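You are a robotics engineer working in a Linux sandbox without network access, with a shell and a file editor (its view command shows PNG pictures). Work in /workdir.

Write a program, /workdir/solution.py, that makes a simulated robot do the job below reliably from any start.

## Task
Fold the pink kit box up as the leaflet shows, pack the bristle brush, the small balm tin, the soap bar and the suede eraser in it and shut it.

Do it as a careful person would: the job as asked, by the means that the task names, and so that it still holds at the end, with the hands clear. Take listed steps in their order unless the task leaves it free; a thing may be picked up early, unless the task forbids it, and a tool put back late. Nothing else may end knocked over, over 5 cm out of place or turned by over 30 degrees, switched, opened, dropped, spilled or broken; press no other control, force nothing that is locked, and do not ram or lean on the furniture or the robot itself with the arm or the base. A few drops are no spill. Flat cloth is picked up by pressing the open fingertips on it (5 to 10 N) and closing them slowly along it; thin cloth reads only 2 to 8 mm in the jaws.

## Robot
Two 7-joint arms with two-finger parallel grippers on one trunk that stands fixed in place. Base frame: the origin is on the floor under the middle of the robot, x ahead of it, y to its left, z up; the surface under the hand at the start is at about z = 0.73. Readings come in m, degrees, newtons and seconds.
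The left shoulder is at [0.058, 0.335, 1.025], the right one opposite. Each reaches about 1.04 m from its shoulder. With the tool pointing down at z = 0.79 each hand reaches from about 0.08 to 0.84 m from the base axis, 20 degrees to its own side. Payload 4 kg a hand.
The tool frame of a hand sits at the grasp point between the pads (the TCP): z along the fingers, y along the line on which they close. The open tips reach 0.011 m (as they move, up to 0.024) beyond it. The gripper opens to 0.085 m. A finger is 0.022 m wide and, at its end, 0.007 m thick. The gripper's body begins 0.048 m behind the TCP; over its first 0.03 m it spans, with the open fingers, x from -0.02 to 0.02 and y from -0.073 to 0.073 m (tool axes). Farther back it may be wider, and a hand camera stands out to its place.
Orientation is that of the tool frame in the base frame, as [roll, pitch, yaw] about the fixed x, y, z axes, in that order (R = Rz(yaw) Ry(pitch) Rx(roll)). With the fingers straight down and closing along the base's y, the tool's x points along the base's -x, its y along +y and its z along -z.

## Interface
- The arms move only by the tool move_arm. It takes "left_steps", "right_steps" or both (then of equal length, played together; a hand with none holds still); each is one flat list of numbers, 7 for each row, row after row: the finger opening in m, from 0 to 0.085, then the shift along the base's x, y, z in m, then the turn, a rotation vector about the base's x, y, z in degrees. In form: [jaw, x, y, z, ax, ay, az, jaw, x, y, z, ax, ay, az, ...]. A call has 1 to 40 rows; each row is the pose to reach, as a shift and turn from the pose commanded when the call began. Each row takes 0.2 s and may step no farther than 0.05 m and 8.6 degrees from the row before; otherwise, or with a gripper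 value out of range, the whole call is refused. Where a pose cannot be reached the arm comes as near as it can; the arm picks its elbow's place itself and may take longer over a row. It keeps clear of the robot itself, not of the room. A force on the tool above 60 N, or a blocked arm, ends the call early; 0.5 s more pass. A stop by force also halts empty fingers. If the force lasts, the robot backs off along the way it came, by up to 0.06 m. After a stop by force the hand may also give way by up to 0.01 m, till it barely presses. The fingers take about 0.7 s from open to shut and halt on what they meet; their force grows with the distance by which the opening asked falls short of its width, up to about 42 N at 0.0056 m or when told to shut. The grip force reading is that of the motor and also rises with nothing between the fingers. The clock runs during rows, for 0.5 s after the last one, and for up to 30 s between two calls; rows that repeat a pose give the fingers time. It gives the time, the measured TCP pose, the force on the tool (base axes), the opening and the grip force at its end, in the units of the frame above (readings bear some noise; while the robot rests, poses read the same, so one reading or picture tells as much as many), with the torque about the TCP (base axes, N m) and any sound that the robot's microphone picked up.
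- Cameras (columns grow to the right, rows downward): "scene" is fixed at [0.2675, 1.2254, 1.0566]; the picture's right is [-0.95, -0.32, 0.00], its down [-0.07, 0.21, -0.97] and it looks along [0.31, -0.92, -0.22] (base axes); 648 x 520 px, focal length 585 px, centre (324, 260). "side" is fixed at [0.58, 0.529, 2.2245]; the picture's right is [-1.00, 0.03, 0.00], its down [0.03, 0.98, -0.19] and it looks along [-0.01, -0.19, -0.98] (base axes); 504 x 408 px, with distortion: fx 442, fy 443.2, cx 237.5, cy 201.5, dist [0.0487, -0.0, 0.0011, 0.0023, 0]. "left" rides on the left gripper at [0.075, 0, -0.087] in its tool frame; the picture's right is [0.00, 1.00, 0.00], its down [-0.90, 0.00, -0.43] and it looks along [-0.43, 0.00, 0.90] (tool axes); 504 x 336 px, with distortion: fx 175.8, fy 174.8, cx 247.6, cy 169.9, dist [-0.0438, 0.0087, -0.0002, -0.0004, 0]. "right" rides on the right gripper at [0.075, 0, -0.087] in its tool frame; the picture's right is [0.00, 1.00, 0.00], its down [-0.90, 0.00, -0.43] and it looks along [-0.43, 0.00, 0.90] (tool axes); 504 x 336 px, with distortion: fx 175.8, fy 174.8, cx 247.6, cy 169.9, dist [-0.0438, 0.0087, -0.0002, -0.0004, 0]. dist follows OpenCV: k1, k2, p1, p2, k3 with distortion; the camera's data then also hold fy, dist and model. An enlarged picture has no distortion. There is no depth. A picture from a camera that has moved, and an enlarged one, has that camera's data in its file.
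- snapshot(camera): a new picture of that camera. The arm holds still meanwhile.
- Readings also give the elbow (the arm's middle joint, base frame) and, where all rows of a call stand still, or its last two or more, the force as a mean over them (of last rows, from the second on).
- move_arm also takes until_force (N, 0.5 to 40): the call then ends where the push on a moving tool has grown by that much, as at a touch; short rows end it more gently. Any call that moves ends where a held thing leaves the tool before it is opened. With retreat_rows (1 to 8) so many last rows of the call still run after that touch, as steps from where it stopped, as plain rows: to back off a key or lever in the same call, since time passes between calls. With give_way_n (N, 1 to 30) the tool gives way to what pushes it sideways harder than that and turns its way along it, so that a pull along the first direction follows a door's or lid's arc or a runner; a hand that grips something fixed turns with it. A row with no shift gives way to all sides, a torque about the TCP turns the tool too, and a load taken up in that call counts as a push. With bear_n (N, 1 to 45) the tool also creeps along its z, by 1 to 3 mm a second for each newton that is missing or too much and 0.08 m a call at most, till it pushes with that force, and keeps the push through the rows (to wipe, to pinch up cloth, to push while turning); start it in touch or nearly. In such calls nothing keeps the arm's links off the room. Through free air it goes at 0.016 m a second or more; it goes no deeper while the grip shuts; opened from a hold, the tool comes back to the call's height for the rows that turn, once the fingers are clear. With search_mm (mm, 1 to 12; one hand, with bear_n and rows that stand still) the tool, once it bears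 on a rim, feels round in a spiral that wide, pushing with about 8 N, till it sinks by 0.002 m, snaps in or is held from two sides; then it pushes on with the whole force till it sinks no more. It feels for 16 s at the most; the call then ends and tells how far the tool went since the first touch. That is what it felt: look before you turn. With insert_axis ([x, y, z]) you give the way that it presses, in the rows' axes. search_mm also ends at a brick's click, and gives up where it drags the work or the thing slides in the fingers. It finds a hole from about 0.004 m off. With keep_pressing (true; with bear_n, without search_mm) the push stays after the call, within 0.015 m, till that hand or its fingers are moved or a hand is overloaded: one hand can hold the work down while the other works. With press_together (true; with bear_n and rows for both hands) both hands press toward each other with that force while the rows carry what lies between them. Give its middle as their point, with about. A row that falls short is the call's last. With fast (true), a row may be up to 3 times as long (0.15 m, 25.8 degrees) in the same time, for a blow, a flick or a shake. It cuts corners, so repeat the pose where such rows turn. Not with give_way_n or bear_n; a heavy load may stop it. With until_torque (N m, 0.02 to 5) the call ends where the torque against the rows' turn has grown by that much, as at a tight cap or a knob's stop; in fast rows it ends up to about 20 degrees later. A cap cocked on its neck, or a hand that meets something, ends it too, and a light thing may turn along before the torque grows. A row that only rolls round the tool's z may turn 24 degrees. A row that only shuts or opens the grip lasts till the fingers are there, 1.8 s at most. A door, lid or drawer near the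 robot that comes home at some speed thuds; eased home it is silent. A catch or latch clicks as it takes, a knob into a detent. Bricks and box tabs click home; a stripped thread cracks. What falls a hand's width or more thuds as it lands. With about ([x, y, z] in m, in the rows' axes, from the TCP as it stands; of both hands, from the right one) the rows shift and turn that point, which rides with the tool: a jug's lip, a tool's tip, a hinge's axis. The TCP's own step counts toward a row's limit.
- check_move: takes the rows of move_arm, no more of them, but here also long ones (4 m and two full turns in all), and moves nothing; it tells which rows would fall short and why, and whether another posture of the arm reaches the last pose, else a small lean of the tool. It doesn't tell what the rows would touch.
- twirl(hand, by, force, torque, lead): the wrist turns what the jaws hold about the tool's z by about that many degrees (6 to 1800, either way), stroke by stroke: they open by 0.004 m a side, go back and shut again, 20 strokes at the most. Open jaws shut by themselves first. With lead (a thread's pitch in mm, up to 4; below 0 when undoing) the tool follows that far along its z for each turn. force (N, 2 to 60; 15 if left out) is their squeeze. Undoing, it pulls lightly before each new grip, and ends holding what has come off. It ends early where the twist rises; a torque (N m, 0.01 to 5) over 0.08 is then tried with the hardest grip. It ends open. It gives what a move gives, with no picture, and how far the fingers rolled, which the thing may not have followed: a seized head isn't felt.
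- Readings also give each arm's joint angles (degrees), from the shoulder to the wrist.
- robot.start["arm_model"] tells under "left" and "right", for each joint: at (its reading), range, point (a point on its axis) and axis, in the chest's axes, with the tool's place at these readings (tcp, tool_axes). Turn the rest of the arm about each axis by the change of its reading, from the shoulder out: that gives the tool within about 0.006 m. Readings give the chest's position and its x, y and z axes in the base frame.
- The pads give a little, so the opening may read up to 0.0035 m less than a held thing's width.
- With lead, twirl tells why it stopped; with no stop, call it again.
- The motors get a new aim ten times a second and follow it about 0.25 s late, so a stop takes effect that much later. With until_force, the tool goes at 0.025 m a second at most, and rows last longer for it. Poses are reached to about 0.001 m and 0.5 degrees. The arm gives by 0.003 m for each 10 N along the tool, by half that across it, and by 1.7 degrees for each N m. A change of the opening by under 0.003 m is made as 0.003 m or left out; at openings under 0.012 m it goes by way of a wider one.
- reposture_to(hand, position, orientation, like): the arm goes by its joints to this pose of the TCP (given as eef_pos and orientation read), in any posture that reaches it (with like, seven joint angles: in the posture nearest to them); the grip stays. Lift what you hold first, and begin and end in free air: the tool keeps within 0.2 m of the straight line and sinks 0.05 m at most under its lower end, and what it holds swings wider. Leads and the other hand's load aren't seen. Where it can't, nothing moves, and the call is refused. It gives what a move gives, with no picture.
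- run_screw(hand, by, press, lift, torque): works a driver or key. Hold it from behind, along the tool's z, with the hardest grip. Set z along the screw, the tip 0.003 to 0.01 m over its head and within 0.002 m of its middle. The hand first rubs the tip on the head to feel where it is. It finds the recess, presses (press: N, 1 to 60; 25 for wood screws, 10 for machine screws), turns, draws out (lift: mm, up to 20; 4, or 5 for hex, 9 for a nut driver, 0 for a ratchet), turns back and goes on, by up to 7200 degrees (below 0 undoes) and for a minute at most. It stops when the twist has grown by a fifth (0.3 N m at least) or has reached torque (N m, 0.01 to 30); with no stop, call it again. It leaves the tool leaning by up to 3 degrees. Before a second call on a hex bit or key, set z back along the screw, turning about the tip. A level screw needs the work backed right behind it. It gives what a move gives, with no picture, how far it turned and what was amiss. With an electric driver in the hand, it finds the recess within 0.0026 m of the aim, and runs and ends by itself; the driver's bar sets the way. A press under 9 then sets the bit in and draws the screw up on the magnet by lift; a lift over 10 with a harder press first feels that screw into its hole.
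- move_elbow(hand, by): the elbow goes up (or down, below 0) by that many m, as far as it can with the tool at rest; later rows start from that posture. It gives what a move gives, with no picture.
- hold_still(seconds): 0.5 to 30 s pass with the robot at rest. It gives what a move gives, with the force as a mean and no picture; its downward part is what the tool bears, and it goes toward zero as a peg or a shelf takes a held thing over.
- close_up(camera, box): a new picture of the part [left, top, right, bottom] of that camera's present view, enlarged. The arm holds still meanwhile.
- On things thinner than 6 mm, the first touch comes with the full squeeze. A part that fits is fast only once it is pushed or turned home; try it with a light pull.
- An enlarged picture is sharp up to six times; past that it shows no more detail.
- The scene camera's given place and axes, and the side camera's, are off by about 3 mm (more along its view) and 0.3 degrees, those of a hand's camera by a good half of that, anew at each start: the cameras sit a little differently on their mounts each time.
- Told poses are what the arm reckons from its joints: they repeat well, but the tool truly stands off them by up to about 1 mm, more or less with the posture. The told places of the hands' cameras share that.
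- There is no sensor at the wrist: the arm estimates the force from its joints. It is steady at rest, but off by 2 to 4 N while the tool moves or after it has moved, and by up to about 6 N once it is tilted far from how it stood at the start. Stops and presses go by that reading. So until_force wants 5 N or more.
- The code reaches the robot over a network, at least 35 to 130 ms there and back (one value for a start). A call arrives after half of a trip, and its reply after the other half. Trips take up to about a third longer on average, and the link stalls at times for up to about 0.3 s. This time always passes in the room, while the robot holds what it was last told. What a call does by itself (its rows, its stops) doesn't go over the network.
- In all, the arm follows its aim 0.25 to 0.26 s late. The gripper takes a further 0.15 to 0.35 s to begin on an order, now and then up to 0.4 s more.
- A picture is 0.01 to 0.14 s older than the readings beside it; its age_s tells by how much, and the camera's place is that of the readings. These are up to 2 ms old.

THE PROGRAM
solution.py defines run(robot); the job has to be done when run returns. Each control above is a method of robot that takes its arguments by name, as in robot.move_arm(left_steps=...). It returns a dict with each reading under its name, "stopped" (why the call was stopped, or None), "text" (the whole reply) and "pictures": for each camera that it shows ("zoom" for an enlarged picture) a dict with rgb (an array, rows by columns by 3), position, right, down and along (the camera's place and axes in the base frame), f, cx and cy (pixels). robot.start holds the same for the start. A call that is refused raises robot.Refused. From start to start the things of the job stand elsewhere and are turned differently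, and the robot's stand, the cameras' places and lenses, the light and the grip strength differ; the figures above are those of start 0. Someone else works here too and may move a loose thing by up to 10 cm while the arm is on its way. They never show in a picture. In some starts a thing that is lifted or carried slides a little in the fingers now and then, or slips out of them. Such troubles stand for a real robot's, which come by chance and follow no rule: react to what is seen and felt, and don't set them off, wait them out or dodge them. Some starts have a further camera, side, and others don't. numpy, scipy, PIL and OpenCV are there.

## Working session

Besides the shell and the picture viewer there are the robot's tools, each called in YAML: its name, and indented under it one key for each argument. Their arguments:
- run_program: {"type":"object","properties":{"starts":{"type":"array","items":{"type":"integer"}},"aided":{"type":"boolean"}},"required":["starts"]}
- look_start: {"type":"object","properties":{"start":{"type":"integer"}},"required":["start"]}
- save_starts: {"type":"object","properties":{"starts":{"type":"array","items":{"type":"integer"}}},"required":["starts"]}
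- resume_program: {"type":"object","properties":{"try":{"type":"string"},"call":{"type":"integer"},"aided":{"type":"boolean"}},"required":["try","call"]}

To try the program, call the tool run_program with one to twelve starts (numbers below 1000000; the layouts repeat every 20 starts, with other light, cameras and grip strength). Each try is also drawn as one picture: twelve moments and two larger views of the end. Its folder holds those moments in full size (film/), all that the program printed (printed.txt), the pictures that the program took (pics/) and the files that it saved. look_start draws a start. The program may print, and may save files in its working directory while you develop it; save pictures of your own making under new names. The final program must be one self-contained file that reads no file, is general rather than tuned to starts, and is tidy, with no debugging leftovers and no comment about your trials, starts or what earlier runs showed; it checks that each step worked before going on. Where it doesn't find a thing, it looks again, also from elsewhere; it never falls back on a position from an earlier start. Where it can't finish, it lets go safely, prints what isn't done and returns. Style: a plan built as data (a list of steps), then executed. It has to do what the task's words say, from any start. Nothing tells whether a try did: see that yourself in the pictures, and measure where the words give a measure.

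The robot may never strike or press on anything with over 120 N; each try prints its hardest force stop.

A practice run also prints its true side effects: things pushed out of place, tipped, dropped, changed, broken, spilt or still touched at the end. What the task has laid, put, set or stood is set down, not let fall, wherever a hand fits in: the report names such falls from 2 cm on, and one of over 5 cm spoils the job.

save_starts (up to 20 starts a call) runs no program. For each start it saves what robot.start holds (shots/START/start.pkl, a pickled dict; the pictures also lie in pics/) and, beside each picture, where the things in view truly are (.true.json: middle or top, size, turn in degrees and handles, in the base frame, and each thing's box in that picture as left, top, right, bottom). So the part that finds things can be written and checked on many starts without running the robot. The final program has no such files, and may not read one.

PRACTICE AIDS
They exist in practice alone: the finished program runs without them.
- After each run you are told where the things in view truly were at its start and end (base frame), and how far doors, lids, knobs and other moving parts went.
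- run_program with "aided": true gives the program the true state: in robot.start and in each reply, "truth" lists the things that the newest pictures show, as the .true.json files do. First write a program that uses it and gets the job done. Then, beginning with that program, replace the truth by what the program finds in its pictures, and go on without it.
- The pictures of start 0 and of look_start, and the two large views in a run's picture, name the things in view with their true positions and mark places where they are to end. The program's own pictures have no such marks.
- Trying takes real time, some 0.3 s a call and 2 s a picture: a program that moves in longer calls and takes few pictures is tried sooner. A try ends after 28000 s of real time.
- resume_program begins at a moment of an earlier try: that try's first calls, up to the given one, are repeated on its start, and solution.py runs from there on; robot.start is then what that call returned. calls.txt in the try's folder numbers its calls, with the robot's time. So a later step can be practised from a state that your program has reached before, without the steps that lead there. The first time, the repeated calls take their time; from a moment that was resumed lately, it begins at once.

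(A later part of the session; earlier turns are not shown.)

View /workdir/v/all_scene.png

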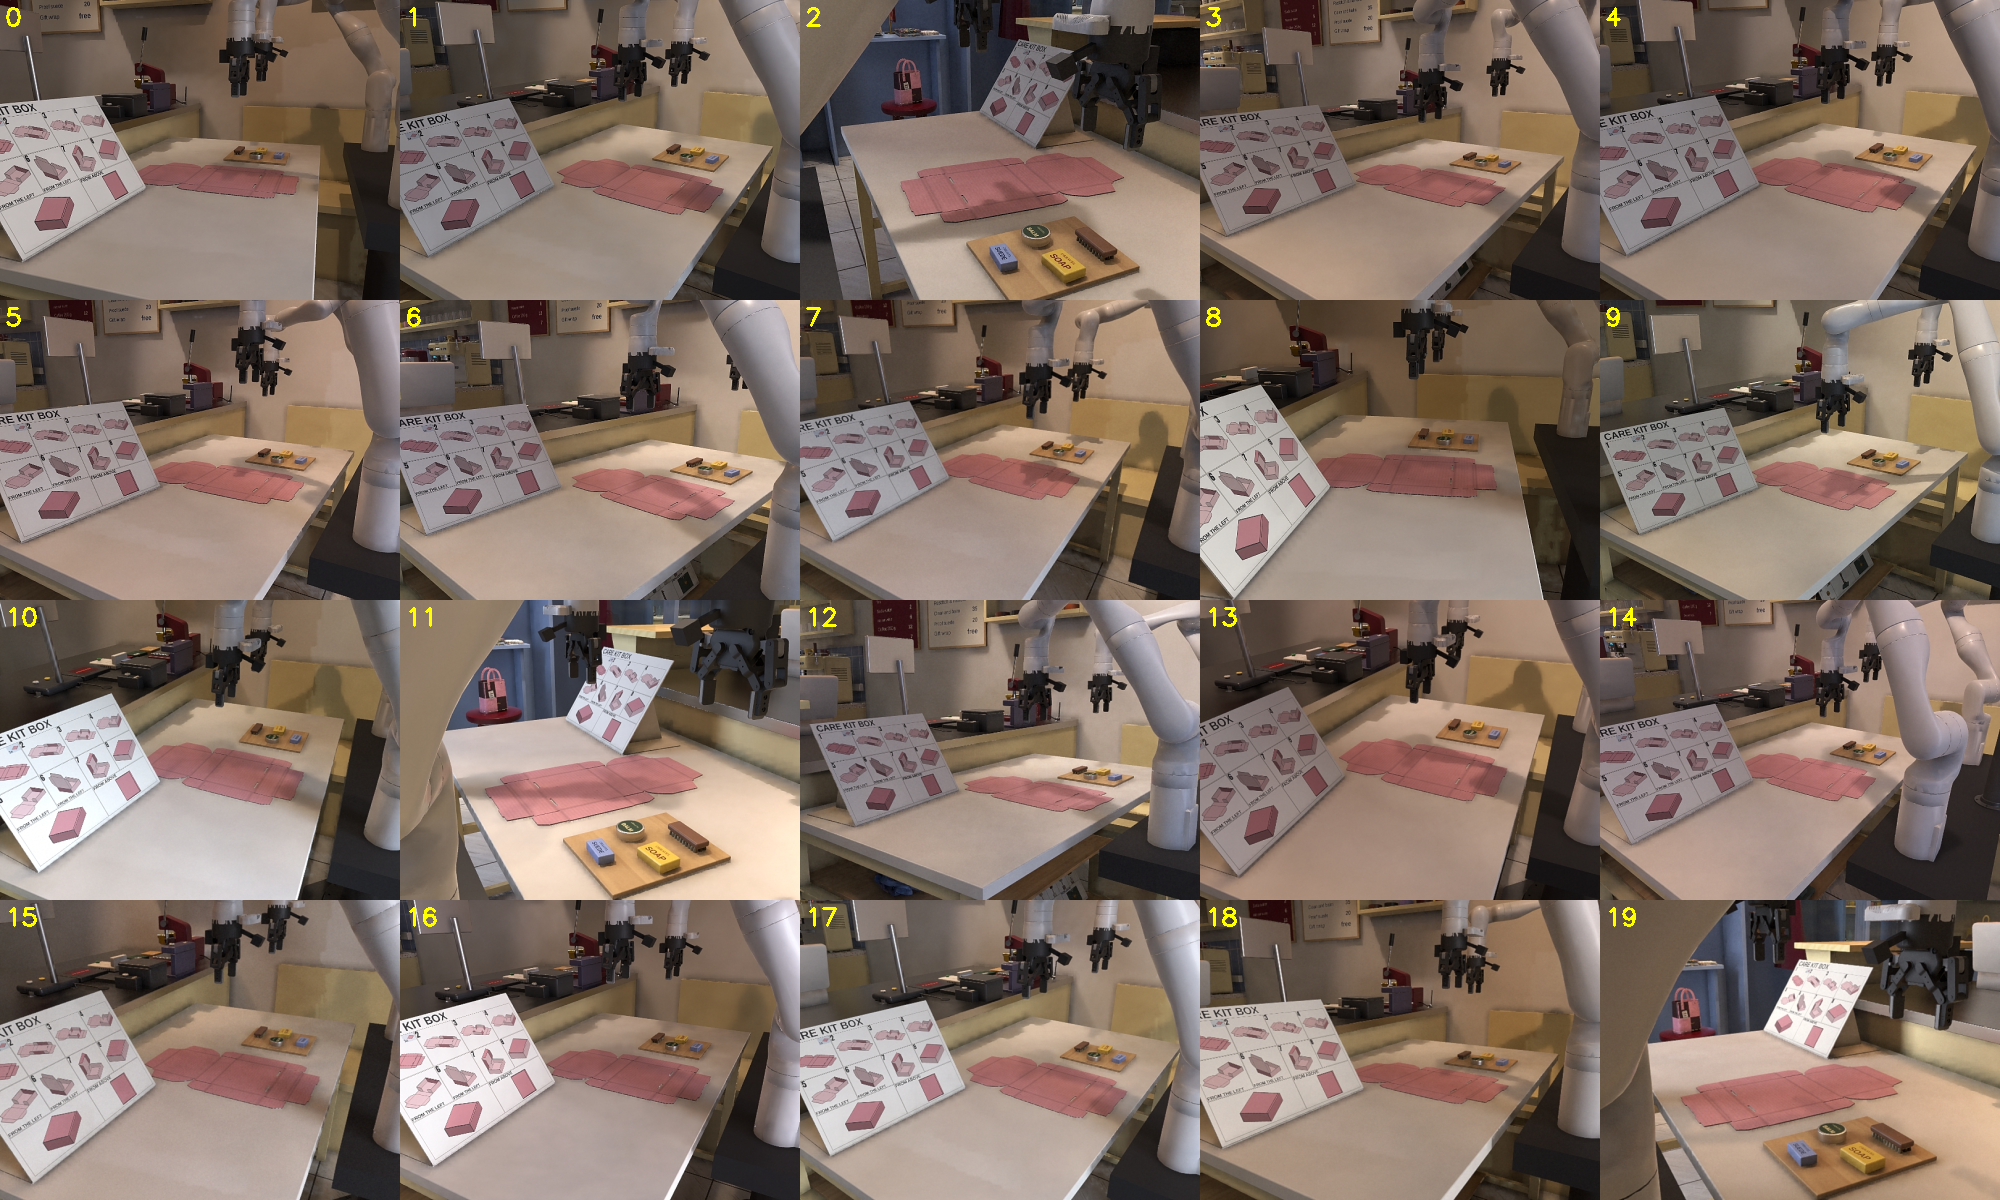

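View /workdir/v/all_left.png

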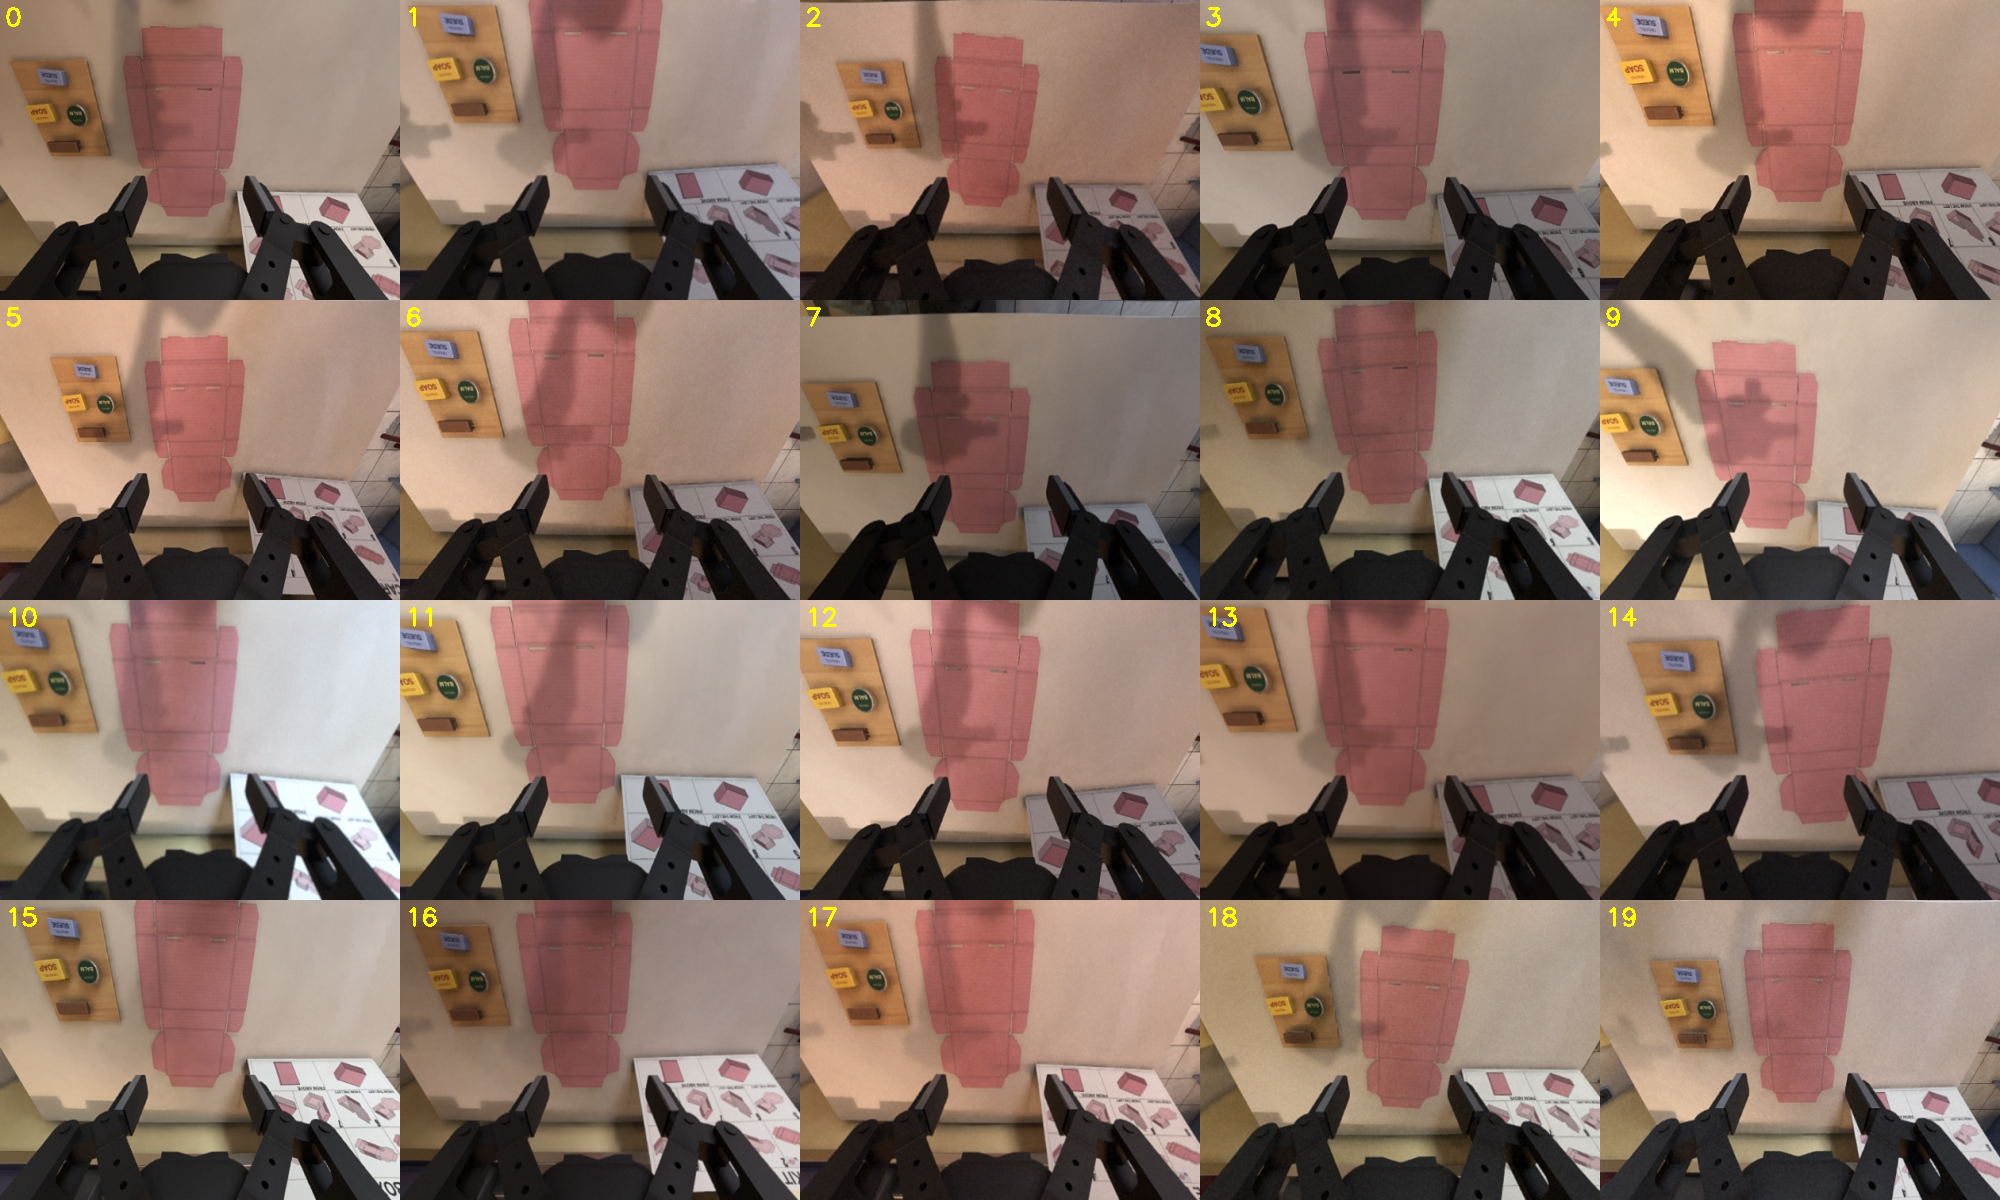

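View /workdir/v/all_side.png

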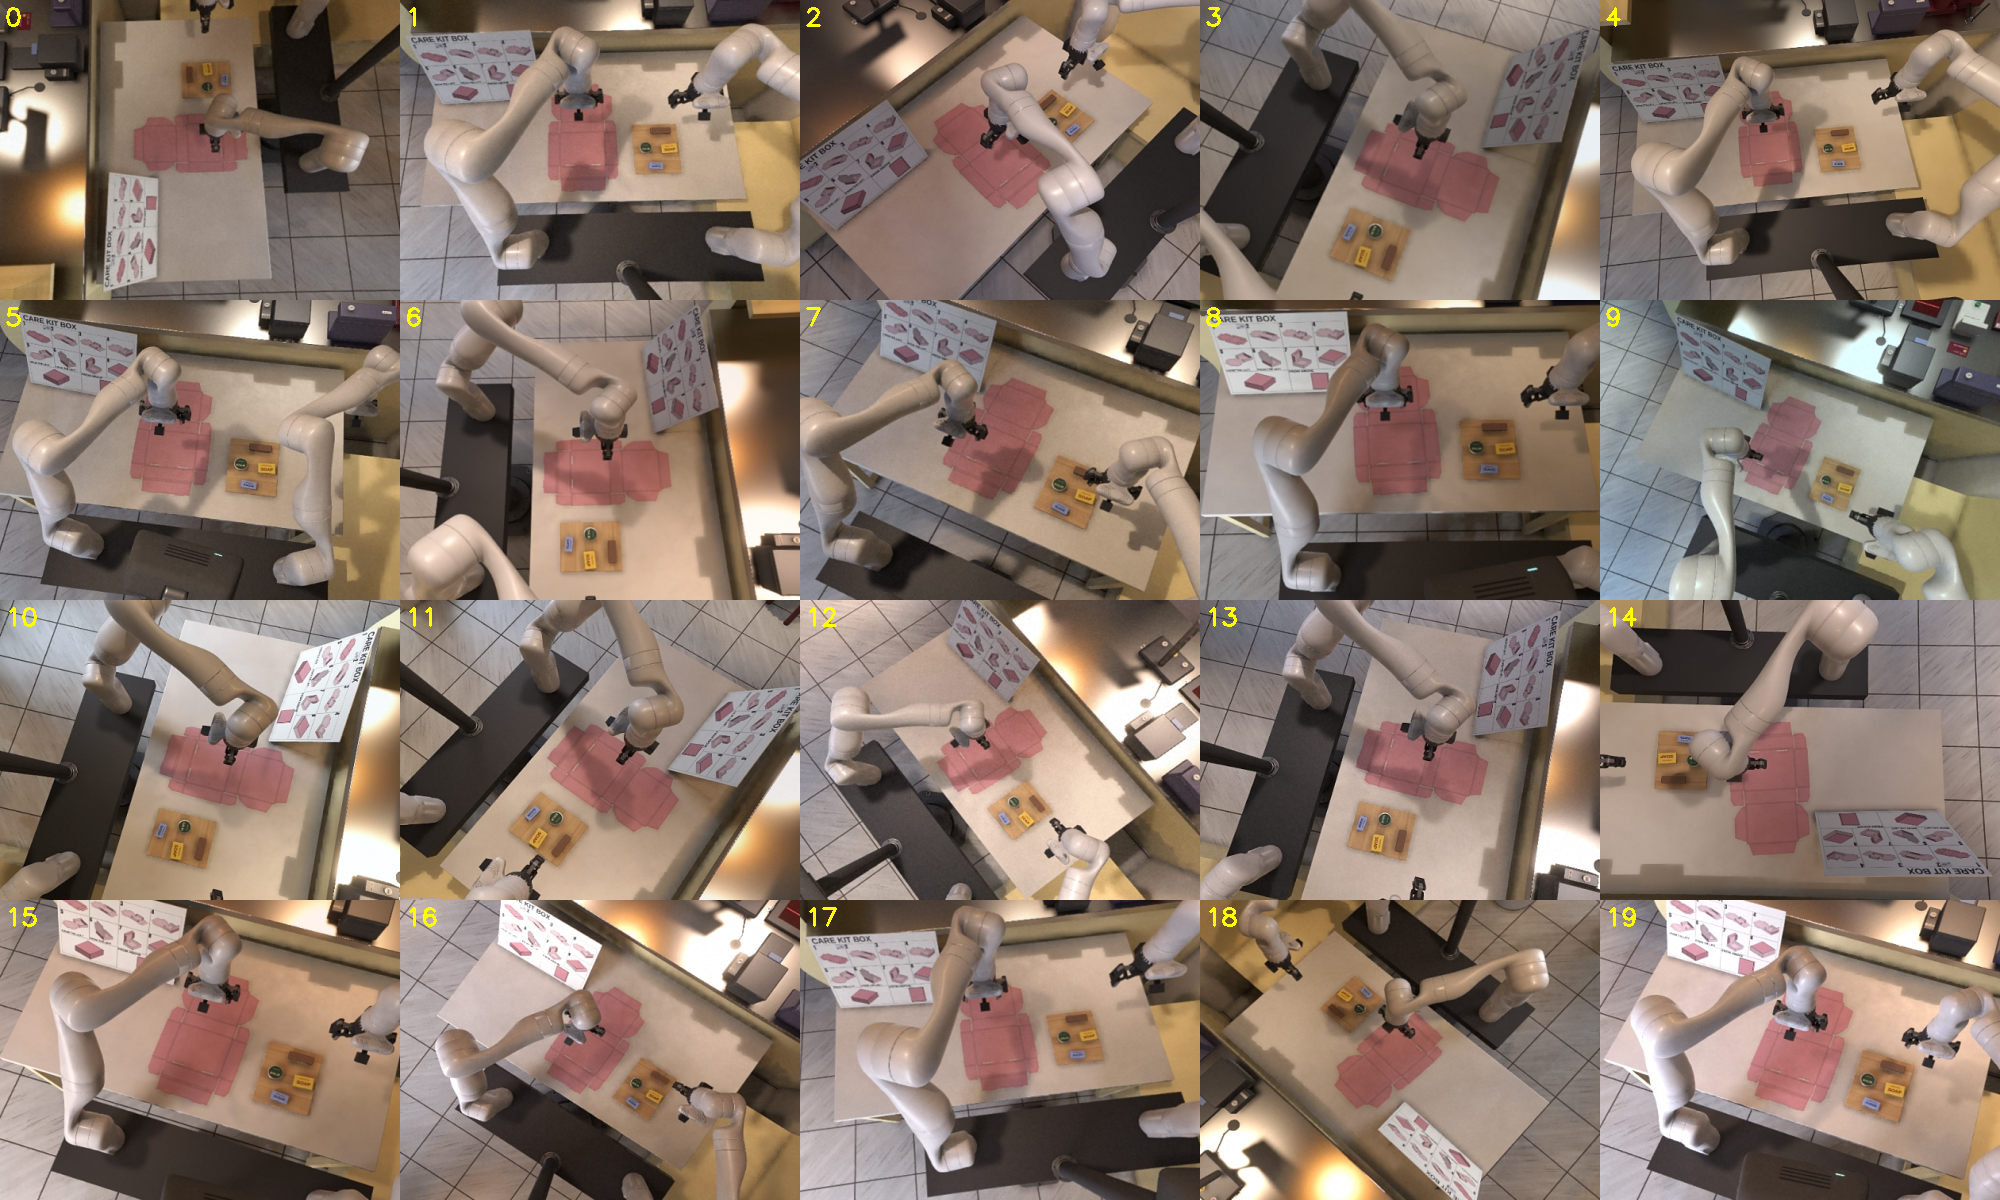

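```bash
cd /workdir; python3 -c "
import json,glob,pickle
T={}
for s in [1,11,16,17,19]:
    for f in glob.glob(f'shots/{s}/pics/*.true.json'):
        for t in json.load(open(f))['things']: T[t['name']]=t
for n,t in T.items(): t.pop('box',None); print(t)
N=set()
for f in glob.glob(f'shots/*/pics/*.true.json'):
    for t in json.load(open(f))['things']: N.add(t['name'])
print(N)
"
cat > solution.py <<'E'
import numpy as np
def run(robot):
    print([m for m in dir(robot) if not m.startswith('_')])
    print(robot.start.get('truth'))
    r=robot.close_up(camera='scene',box=[0,150,260,480])
    r=robot.close_up(camera='scene',box=[0,180,130,280])
    r=robot.close_up(camera='scene',box=[100,180,230,280])
    r=robot.close_up(camera='scene',box=[0,260,130,360])
    r=robot.close_up(camera='scene',box=[100,250,230,350])
    r=robot.close_up(camera='side',box=[0,20,180,150])
    print(r['text'])
    r=robot.close_up(camera='left',box=[150,0,340,130])
    r=robot.close_up(camera='left',box=[150,110,340,240])
    print(r['text'])
E
```

```text
{'name': 'pink kit box', 'centre': [0.435, 0.155, 0.731], 'size': [0.183, 0.153, 0.003], 'yaw': -90.0, 'tilt': 0, 'foot_top_z': [0.73, 0.733]}
{'name': 'bristle brush', 'centre': [0.505, -0.16, 0.749], 'size': [0.082, 0.028, 0.021], 'yaw': -90.0, 'tilt': 0, 'foot_top_z': [0.739, 0.76]}
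{'name': 'pink kit box inside', 'top': [0.437, 0.155, 0.733], 'size': [0.156, 0.116], 'yaw': -90.0}
{'name': 'small balm tin', 'centre': [0.43, -0.095, 0.748], 'size': [0.05, 0.05, 0.018], 'yaw': -90.0, 'tilt': 0, 'foot_top_z': [0.739, 0.757]}
{'name': 'soap bar', 'centre': [0.425, -0.188, 0.748], 'size': [0.062, 0.04, 0.018], 'yaw': -86.0, 'tilt': 0, 'foot_top_z': [0.739, 0.757]}
{'name': 'suede eraser', 'centre': [0.352, -0.13, 0.747], 'size': [0.054, 0.028, 0.017], 'yaw': -95.0, 'tilt': 0, 'foot_top_z': [0.739, 0.756]}
{'name': 'pink kit box back wall', 'centre': [0.537, 0.155, 0.731], 'moves': 'turns', 'axis': [0.0, -1.0, 0.0], 'pivot': [0.512, 0.155, 0.731], 'now': -0.0, 'shut_open': [90.0, 0.0]}
{'name': 'goods board', 'centre': [0.43, -0.14, 0.734], 'size': [0.18, 0.22, 0.009], 'yaw': -90.0, 'tilt': 0, 'foot_top_z': [0.73, 0.739]}
{'name': 'pink kit box lid', 'centre': [0.633, 0.155, 0.731], 'moves': 'turns', 'axis': [0.0, -1.0, 0.0], 'pivot': [0.561, 0.155, 0.731], 'now': 0.0, 'shut_open': [90.0, 0.0]}
{'name': 'pink kit box left back ear', 'centre': [0.536, 0.271, 0.731], 'handles': [[0.557, 0.261, 0.731]], 'moves': 'turns', 'axis': [0.0, -1.0, 0.0], 'pivot': [0.508, 0.272, 0.731], 'now': 0.0, 'shut_open': [90.0, 0.0]}
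{'name': 'pink kit box right back ear', 'centre': [0.536, 0.039, 0.731], 'handles': [[0.557, 0.043, 0.731]], 'moves': 'turns', 'axis': [0.0, -1.0, 0.0], 'pivot': [0.509, 0.038, 0.731], 'now': 0.0, 'shut_open': [90.0, 0.0]}
{'name': 'pink kit box left side', 'centre': [0.435, 0.271, 0.731], 'moves': 'turns', 'axis': [1.0, 0.0, 0.0], 'pivot': [0.435, 0.247, 0.731], 'now': 0.0, 'shut_open': [90.0, 0.0]}
{'name': 'pink kit box right side', 'centre': [0.435, 0.039, 0.731], 'moves': 'turns', 'axis': [-1.0, 0.0, 0.0], 'pivot': [0.435, 0.064, 0.731], 'now': 0.0, 'shut_open': [90.0, 0.0]}
{'name': 'pink kit box left lid wing', 'centre': [0.636, 0.261, 0.731], 'handles': [[0.647, 0.275, 0.731]], 'moves': 'turns', 'axis': [1.0, 0.0, 0.0], 'pivot': [0.633, 0.242, 0.731], 'now': 0.0, 'shut_open': [90.0, 0.0]}
{'name': 'pink kit box right lid wing', 'centre': [0.636, 0.049, 0.731], 'handles': [[0.647, 0.035, 0.731]], 'moves': 'turns', 'axis': [-1.0, 0.0, 0.0], 'pivot': [0.633, 0.068, 0.731], 'now': 0.0, 'shut_open': [90.0, 0.0]}
{'name': 'pink kit box front wall', 'centre': [0.334, 0.155, 0.731], 'moves': 'turns', 'axis': [0.0, 1.0, 0.0], 'pivot': [0.359, 0.155, 0.731], 'now': -0.0, 'shut_open': [90.0, 0.0]}
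{'name': 'pink kit box left front ear', 'centre': [0.333, 0.271, 0.731], 'handles': [[0.31, 0.261, 0.731]], 'moves': 'turns', 'axis': [0.0, 1.0, 0.0], 'pivot': [0.362, 0.272, 0.731], 'now': -0.0, 'shut_open': [90.0, 0.0]}
{'name': 'pink kit box wall top', 'centre': [0.306, 0.155, 0.731], 'moves': 'turns', 'axis': [0.0, 1.0, 0.0], 'pivot': [0.31, 0.155, 0.731], 'now': -0.0, 'shut_open': [90.0, 0.0]}
{'name': 'pink kit box right front ear', 'centre': [0.333, 0.039, 0.731], 'handles': [[0.31, 0.043, 0.731]], 'moves': 'turns', 'axis': [0.0, 1.0, 0.0], 'pivot': [0.362, 0.038, 0.731], 'now': -0.0, 'shut_open': [90.0, 0.0]}
{'name': 'pink kit box inner wall', 'centre': [0.279, 0.155, 0.731], 'handles': [[0.263, 0.155, 0.731]], 'moves': 'turns', 'axis': [0.0, 1.0, 0.0], 'pivot': [0.303, 0.155, 0.731], 'now': 0.0, 'shut_open': [90.0, 0.0]}
{'pink kit box left side', 'pink kit box', 'pink kit box front wall', 'pink kit box left front ear', 'small balm tin', 'pink kit box right lid wing', 'pink kit box left lid wing', 'pink kit box right side', 'pink kit box lid', 'pink kit box right front ear', 'suede eraser', 'pink kit box inner wall', 'goods board', 'pink kit box inside', 'bristle brush', 'pink kit box right back ear', 'pink kit box back wall', 'pink kit box left back ear', 'soap bar', 'pink kit box wall top'}
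```

run_program:
  starts: [17]
  aided: true

```text
start 17: the program ran to its end; ended at 1 s after 8 calls; force stops 0; side effects: none; picture: runs/002_start17/film.png
truly, at the start (base frame, m): pink kit box middle [0.435, 0.155, 0.731], turned -90.0 degrees; bristle brush middle [0.505, -0.16, 0.749], turned -90.0 degrees; pink kit box inside top [0.437, 0.155, 0.733], turned -90.0 degrees; small balm tin middle [0.43, -0.095, 0.748], turned -90.0 degrees; soap bar middle [0.425, -0.188, 0.748], turned -86.0 degrees; suede eraser middle [0.352, -0.13, 0.747], turned -95.0 degrees; pink kit box back wall middle [0.537, 0.155, 0.731], turned to -0.0 degrees (shut 90.0, open 0.0); pink kit box left back ear middle [0.536, 0.271, 0.731], turned to 0.0 degrees (shut 90.0, open 0.0); pink kit box left side middle [0.435, 0.271, 0.731], turned to 0.0 degrees (shut 90.0, open 0.0); goods board middle [0.43, -0.14, 0.734], turned -90.0 degrees; pink kit box lid middle [0.633, 0.155, 0.731], turned to 0.0 degrees (shut 90.0, open 0.0); pink kit box left lid wing middle [0.636, 0.261, 0.731], turned to 0.0 degrees (shut 90.0, open 0.0); pink kit box right back ear middle [0.536, 0.039, 0.731], turned to 0.0 degrees (shut 90.0, open 0.0); pink kit box front wall middle [0.334, 0.155, 0.731], turned to -0.0 degrees (shut 90.0, open 0.0); pink kit box right side middle [0.435, 0.039, 0.731], turned to 0.0 degrees (shut 90.0, open 0.0); pink kit box left front ear middle [0.333, 0.271, 0.731], turned to -0.0 degrees (shut 90.0, open 0.0)
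truly, at the end (base frame, m): pink kit box middle [0.435, 0.155, 0.731], turned -90.0 degrees; bristle brush middle [0.505, -0.16, 0.749], turned -90.0 degrees; pink kit box inside top [0.437, 0.155, 0.733], turned -90.0 degrees; small balm tin middle [0.43, -0.095, 0.748], turned -90.0 degrees; soap bar middle [0.425, -0.188, 0.748], turned -86.0 degrees; suede eraser middle [0.352, -0.13, 0.747], turned -95.0 degrees; pink kit box back wall middle [0.537, 0.155, 0.731], turned to -0.0 degrees (shut 90.0, open 0.0); pink kit box left back ear middle [0.536, 0.271, 0.731], turned to 0.0 degrees (shut 90.0, open 0.0); pink kit box left side middle [0.435, 0.271, 0.731], turned to 0.0 degrees (shut 90.0, open 0.0); goods board middle [0.43, -0.14, 0.734], turned -90.0 degrees; pink kit box lid middle [0.633, 0.155, 0.731], turned to 0.0 degrees (shut 90.0, open 0.0); pink kit box left lid wing middle [0.636, 0.261, 0.731], turned to 0.0 degrees (shut 90.0, open 0.0); pink kit box right back ear middle [0.536, 0.039, 0.731], turned to 0.0 degrees (shut 90.0, open 0.0); pink kit box front wall middle [0.334, 0.155, 0.731], turned to -0.0 degrees (shut 90.0, open 0.0); pink kit box right side middle [0.435, 0.039, 0.731], turned to 0.0 degrees (shut 90.0, open 0.0); pink kit box left front ear middle [0.333, 0.271, 0.731], turned to -0.0 degrees (shut 90.0, open 0.0)
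truly, parts that move: pink kit box back wall turns from 90 (shut) to 0 (open) degrees: -0 at the start, -0 to -0 on the way, -0 at the end; pink kit box left back ear turns from 90 (shut) to 0 (open) degrees: 0 at the start, 0 to 0 on the way, 0 at the end; pink kit box left side turns from 90 (shut) to 0 (open) degrees: 0 at the start, 0 to 0 on the way, 0 at the end; pink kit box lid turns from 90 (shut) to 0 (open) degrees: 0 at the start, 0 to 0 on the way, 0 at the end; pink kit box left lid wing turns from 90 (shut) to 0 (open) degrees: 0 at the start, 0 to 0 on the way, 0 at the end; pink kit box right back ear turns from 90 (shut) to 0 (open) degrees: 0 at the start, 0 to 0 on the way, 0 at the end; pink kit box front wall turns from 90 (shut) to 0 (open) degrees: -0 at the start, -0 to -0 on the way, -0 at the end; pink kit box right side turns from 90 (shut) to 0 (open) degrees: 0 at the start, 0 to 0 on the way, 0 at the end
': [0.156, 0.116], 'yaw': -90.0}, {'name': 'small balm tin', 'centre': [0.43, -0.095, 0.748], 'size': [0.05, 0.05, 0.018], 'yaw': -90.0, 'tilt': 0, 'foot_top_z': [0.739, 0.757]}, {'name': 'soap bar', 'centre': [0.425, -0.188, 0.748], 'size': [0.062, 0.04, 0.018], 'yaw': -86.0, 'tilt': 0, 'foot_top_z': [0.739, 0.757]}, {'name': 'suede eraser', 'centre': [0.352, -0.13, 0.747], 'size': [0.054, 0.028, 0.017], 'yaw': -95.0, 'tilt': 0, 'foot_top_z': [0.739, 0.756]}, {'name': 'pink kit box back wall', 'centre': [0.537, 0.155, 0.731], 'moves': 'turns', 'axis': [0.0, -1.0, 0.0], 'pivot': [0.512, 0.155, 0.731], 'now': -0.0, 'shut_open': [90.0, 0.0]}, {'name': 'pink kit box left back ear', 'centre': [0.536, 0.271, 0.731], 'handles': [[0.557, 0.261, 0.731]], 'moves': 'turns', 'axis': [0.0, -1.0, 0.0], 'pivot': [0.508, 0.272, 0.731], 'now': 0.0, 'shut_open':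 [90.0, 0.0]}, {'name': 'pink kit box left side', 'centre': [0.435, 0.271, 0.731], 'moves': 'turns', 'axis': [1.0, 0.0, 0.0], 'pivot': [0.435, 0.247, 0.731], 'now': 0.0, 'shut_open': [90.0, 0.0]}, {'name': 'goods board', 'centre': [0.43, -0.14, 0.734], 'size': [0.18, 0.22, 0.009], 'yaw': -90.0, 'tilt': 0, 'foot_top_z': [0.73, 0.739]}, {'name': 'pink kit box lid', 'centre': [0.633, 0.155, 0.731], 'moves': 'turns', 'axis': [0.0, -1.0, 0.0], 'pivot': [0.561, 0.155, 0.731], 'now': 0.0, 'shut_open': [90.0, 0.0]}, {'name': 'pink kit box left lid wing', 'centre': [0.636, 0.261, 0.731], 'handles': [[0.647, 0.275, 0.731]], 'moves': 'turns', 'axis': [1.0, 0.0, 0.0], 'pivot': [0.633, 0.242, 0.731], 'now': 0.0, 'shut_open': [90.0, 0.0]}, {'name': 'pink kit box right back ear', 'centre': [0.536, 0.039, 0.731], 'handles': [[0.557, 0.043, 0.731]], 'moves': 'turns', 'axis': [0.0, -1.0, 0.0], 'pivot': [0.508, 0.038, 0.731], 'now': 0.0, 'shut_open': [90.0, 0.0]}, {'name': 'pink kit box front wall', 'centre': [0.334, 0.155, 0.731], 'moves': 'turns', 'axis': [0.0, 1.0, 0.0], 'pivot': [0.359, 0.155, 0.731], 'now': -0.0, 'shut_open': [90.0, 0.0]}, {'name': 'pink kit box right side', 'centre': [0.435, 0.039, 0.731], 'moves': 'turns', 'axis': [-1.0, 0.0, 0.0], 'pivot': [0.435, 0.064, 0.731], 'now': 0.0, 'shut_open': [90.0, 0.0]}, {'name': 'pink kit box left front ear', 'centre': [0.333, 0.271, 0.731], 'handles': [[0.31, 0.261, 0.731]], 'moves': 'turns', 'axis': [0.0, 1.0, 0.0], 'pivot': [0.362, 0.272, 0.731], 'now': -0.0, 'shut_open': [90.0, 0.0]}]
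2.85 times; it has an f, cx and cy of its own
2.49 times; it has an f, cx and cy of its own
```

```bash
cd /workdir; ls -R runs/002_start17; cat runs/002_start17/calls.txt; head -c 700 runs/002_start17/printed.txt; python3 -c "
import cv2,glob
for f in sorted(glob.glob('runs/002_start17/pics/*.png')): print(f,cv2.imread(f).shape)"
```

```text
runs/002_start17:
calls.txt
film
film.png
pics
printed.txt
solution.py

runs/002_start17/film:
00_0s.png
01_0s.png
02_0s.png
03_0s.png
04_0s.png
05_0s.png
06_1s.png
07_1s.png
08_1s.png
09_1s.png
10_1s.png
11_1s.png

runs/002_start17/pics:
000_left.json
000_left.png
000_right.json
000_right.png
000_scene.json
000_scene.png
000_side.json
000_side.png
001_zoom.json
001_zoom.png
002_zoom.json
002_zoom.png
003_zoom.json
003_zoom.png
004_zoom.json
004_zoom.png
005_zoom.json
005_zoom.png
006_zoom.json
006_zoom.png
007_zoom.json
007_zoom.png
008_zoom.json
008_zoom.png
1 0.1 s close_up
2 0.2 s close_up
3 0.3 s close_up
4 0.4 s close_up
5 0.5 s close_up
6 0.6 s close_up
7 0.7 s close_up
8 0.9 s close_up
['Refused', 'start']
[{'name': 'pink kit box', 'centre': [0.435, 0.155, 0.731], 'size': [0.183, 0.153, 0.003], 'yaw': -90.0, 'tilt': 0, 'foot_top_z': [0.73, 0.733]}, {'name': 'bristle brush', 'centre': [0.505, -0.16, 0.749], 'size': [0.082, 0.028, 0.021], 'yaw': -90.0, 'tilt': 0, 'foot_top_z': [0.739, 0.76]}, {'name': 'pink kit box inside', 'top': [0.437, 0.155, 0.733], 'size': [0.156, 0.116], 'yaw': -90.0}, {'name': 'small balm tin', 'centre': [0.43, -0.095, 0.748], 'size': [0.05, 0.05, 0.018], 'yaw': -90.0, 'tilt': 0, 'foot_top_z': [0.739, 0.757]}, {'name': 'soap bar', 'centre': [0.425, -0.188, 0.748], 'size': [0.062, 0.04, 0.018], 'yaw': -86.0, 'tilt': 0, 'foot_top_z': [0.739, 0.757]}, {'runs/002_start17/pics/000_left.png (336, 504, 3)
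runs/002_start17/pics/000_right.png (336, 504, 3)
runs/002_start17/pics/000_scene.png (520, 648, 3)
runs/002_start17/pics/000_side.png (408, 504, 3)
runs/002_start17/pics/001_zoom.png (520, 648, 3)
runs/002_start17/pics/002_zoom.png (520, 648, 3)
runs/002_start17/pics/003_zoom.png (520, 648, 3)
runs/002_start17/pics/004_zoom.png (520, 648, 3)
runs/002_start17/pics/005_zoom.png (520, 648, 3)
runs/002_start17/pics/006_zoom.png (408, 504, 3)
runs/002_start17/pics/007_zoom.png (332, 504, 3)
runs/002_start17/pics/008_zoom.png (332, 504, 3)
```

```bash
cd /workdir; cat > mont.py <<'E'
import sys,cv2,numpy as np
def mont(files,out,cols=3,w=None,scale=1):
    ims=[cv2.imread(f) for f in files]
    ims=[cv2.resize(i,None,fx=scale,fy=scale,interpolation=cv2.INTER_CUBIC if scale>1 else cv2.INTER_AREA) for i in ims]
    H=max(i.shape[0] for i in ims);W=max(i.shape[1] for i in ims)
    rows=(len(ims)+cols-1)//cols
    M=np.zeros((rows*H,cols*W,3),np.uint8)
    for k,i in enumerate(ims):
        cv2.putText(i,files[k].split('/')[-1],(3,15),0,0.5,(0,255,255),1)
        M[k//cols*H:k//cols*H+i.shape[0],k%cols*W:k%cols*W+i.shape[1]]=i
    cv2.imwrite(out,M)
if __name__=='__main__':
    mont(sys.argv[4:],sys.argv[1],int(sys.argv[2]),scale=float(sys.argv[3]))
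E
python3 mont.py v/a.png 2 1.4 runs/002_start17/pics/00[2-5]_zoom.png; python3 mont.py v/b.png 2 1.5 runs/002_start17/pics/00[1678]_zoom.png
```

```text
(no output)
```

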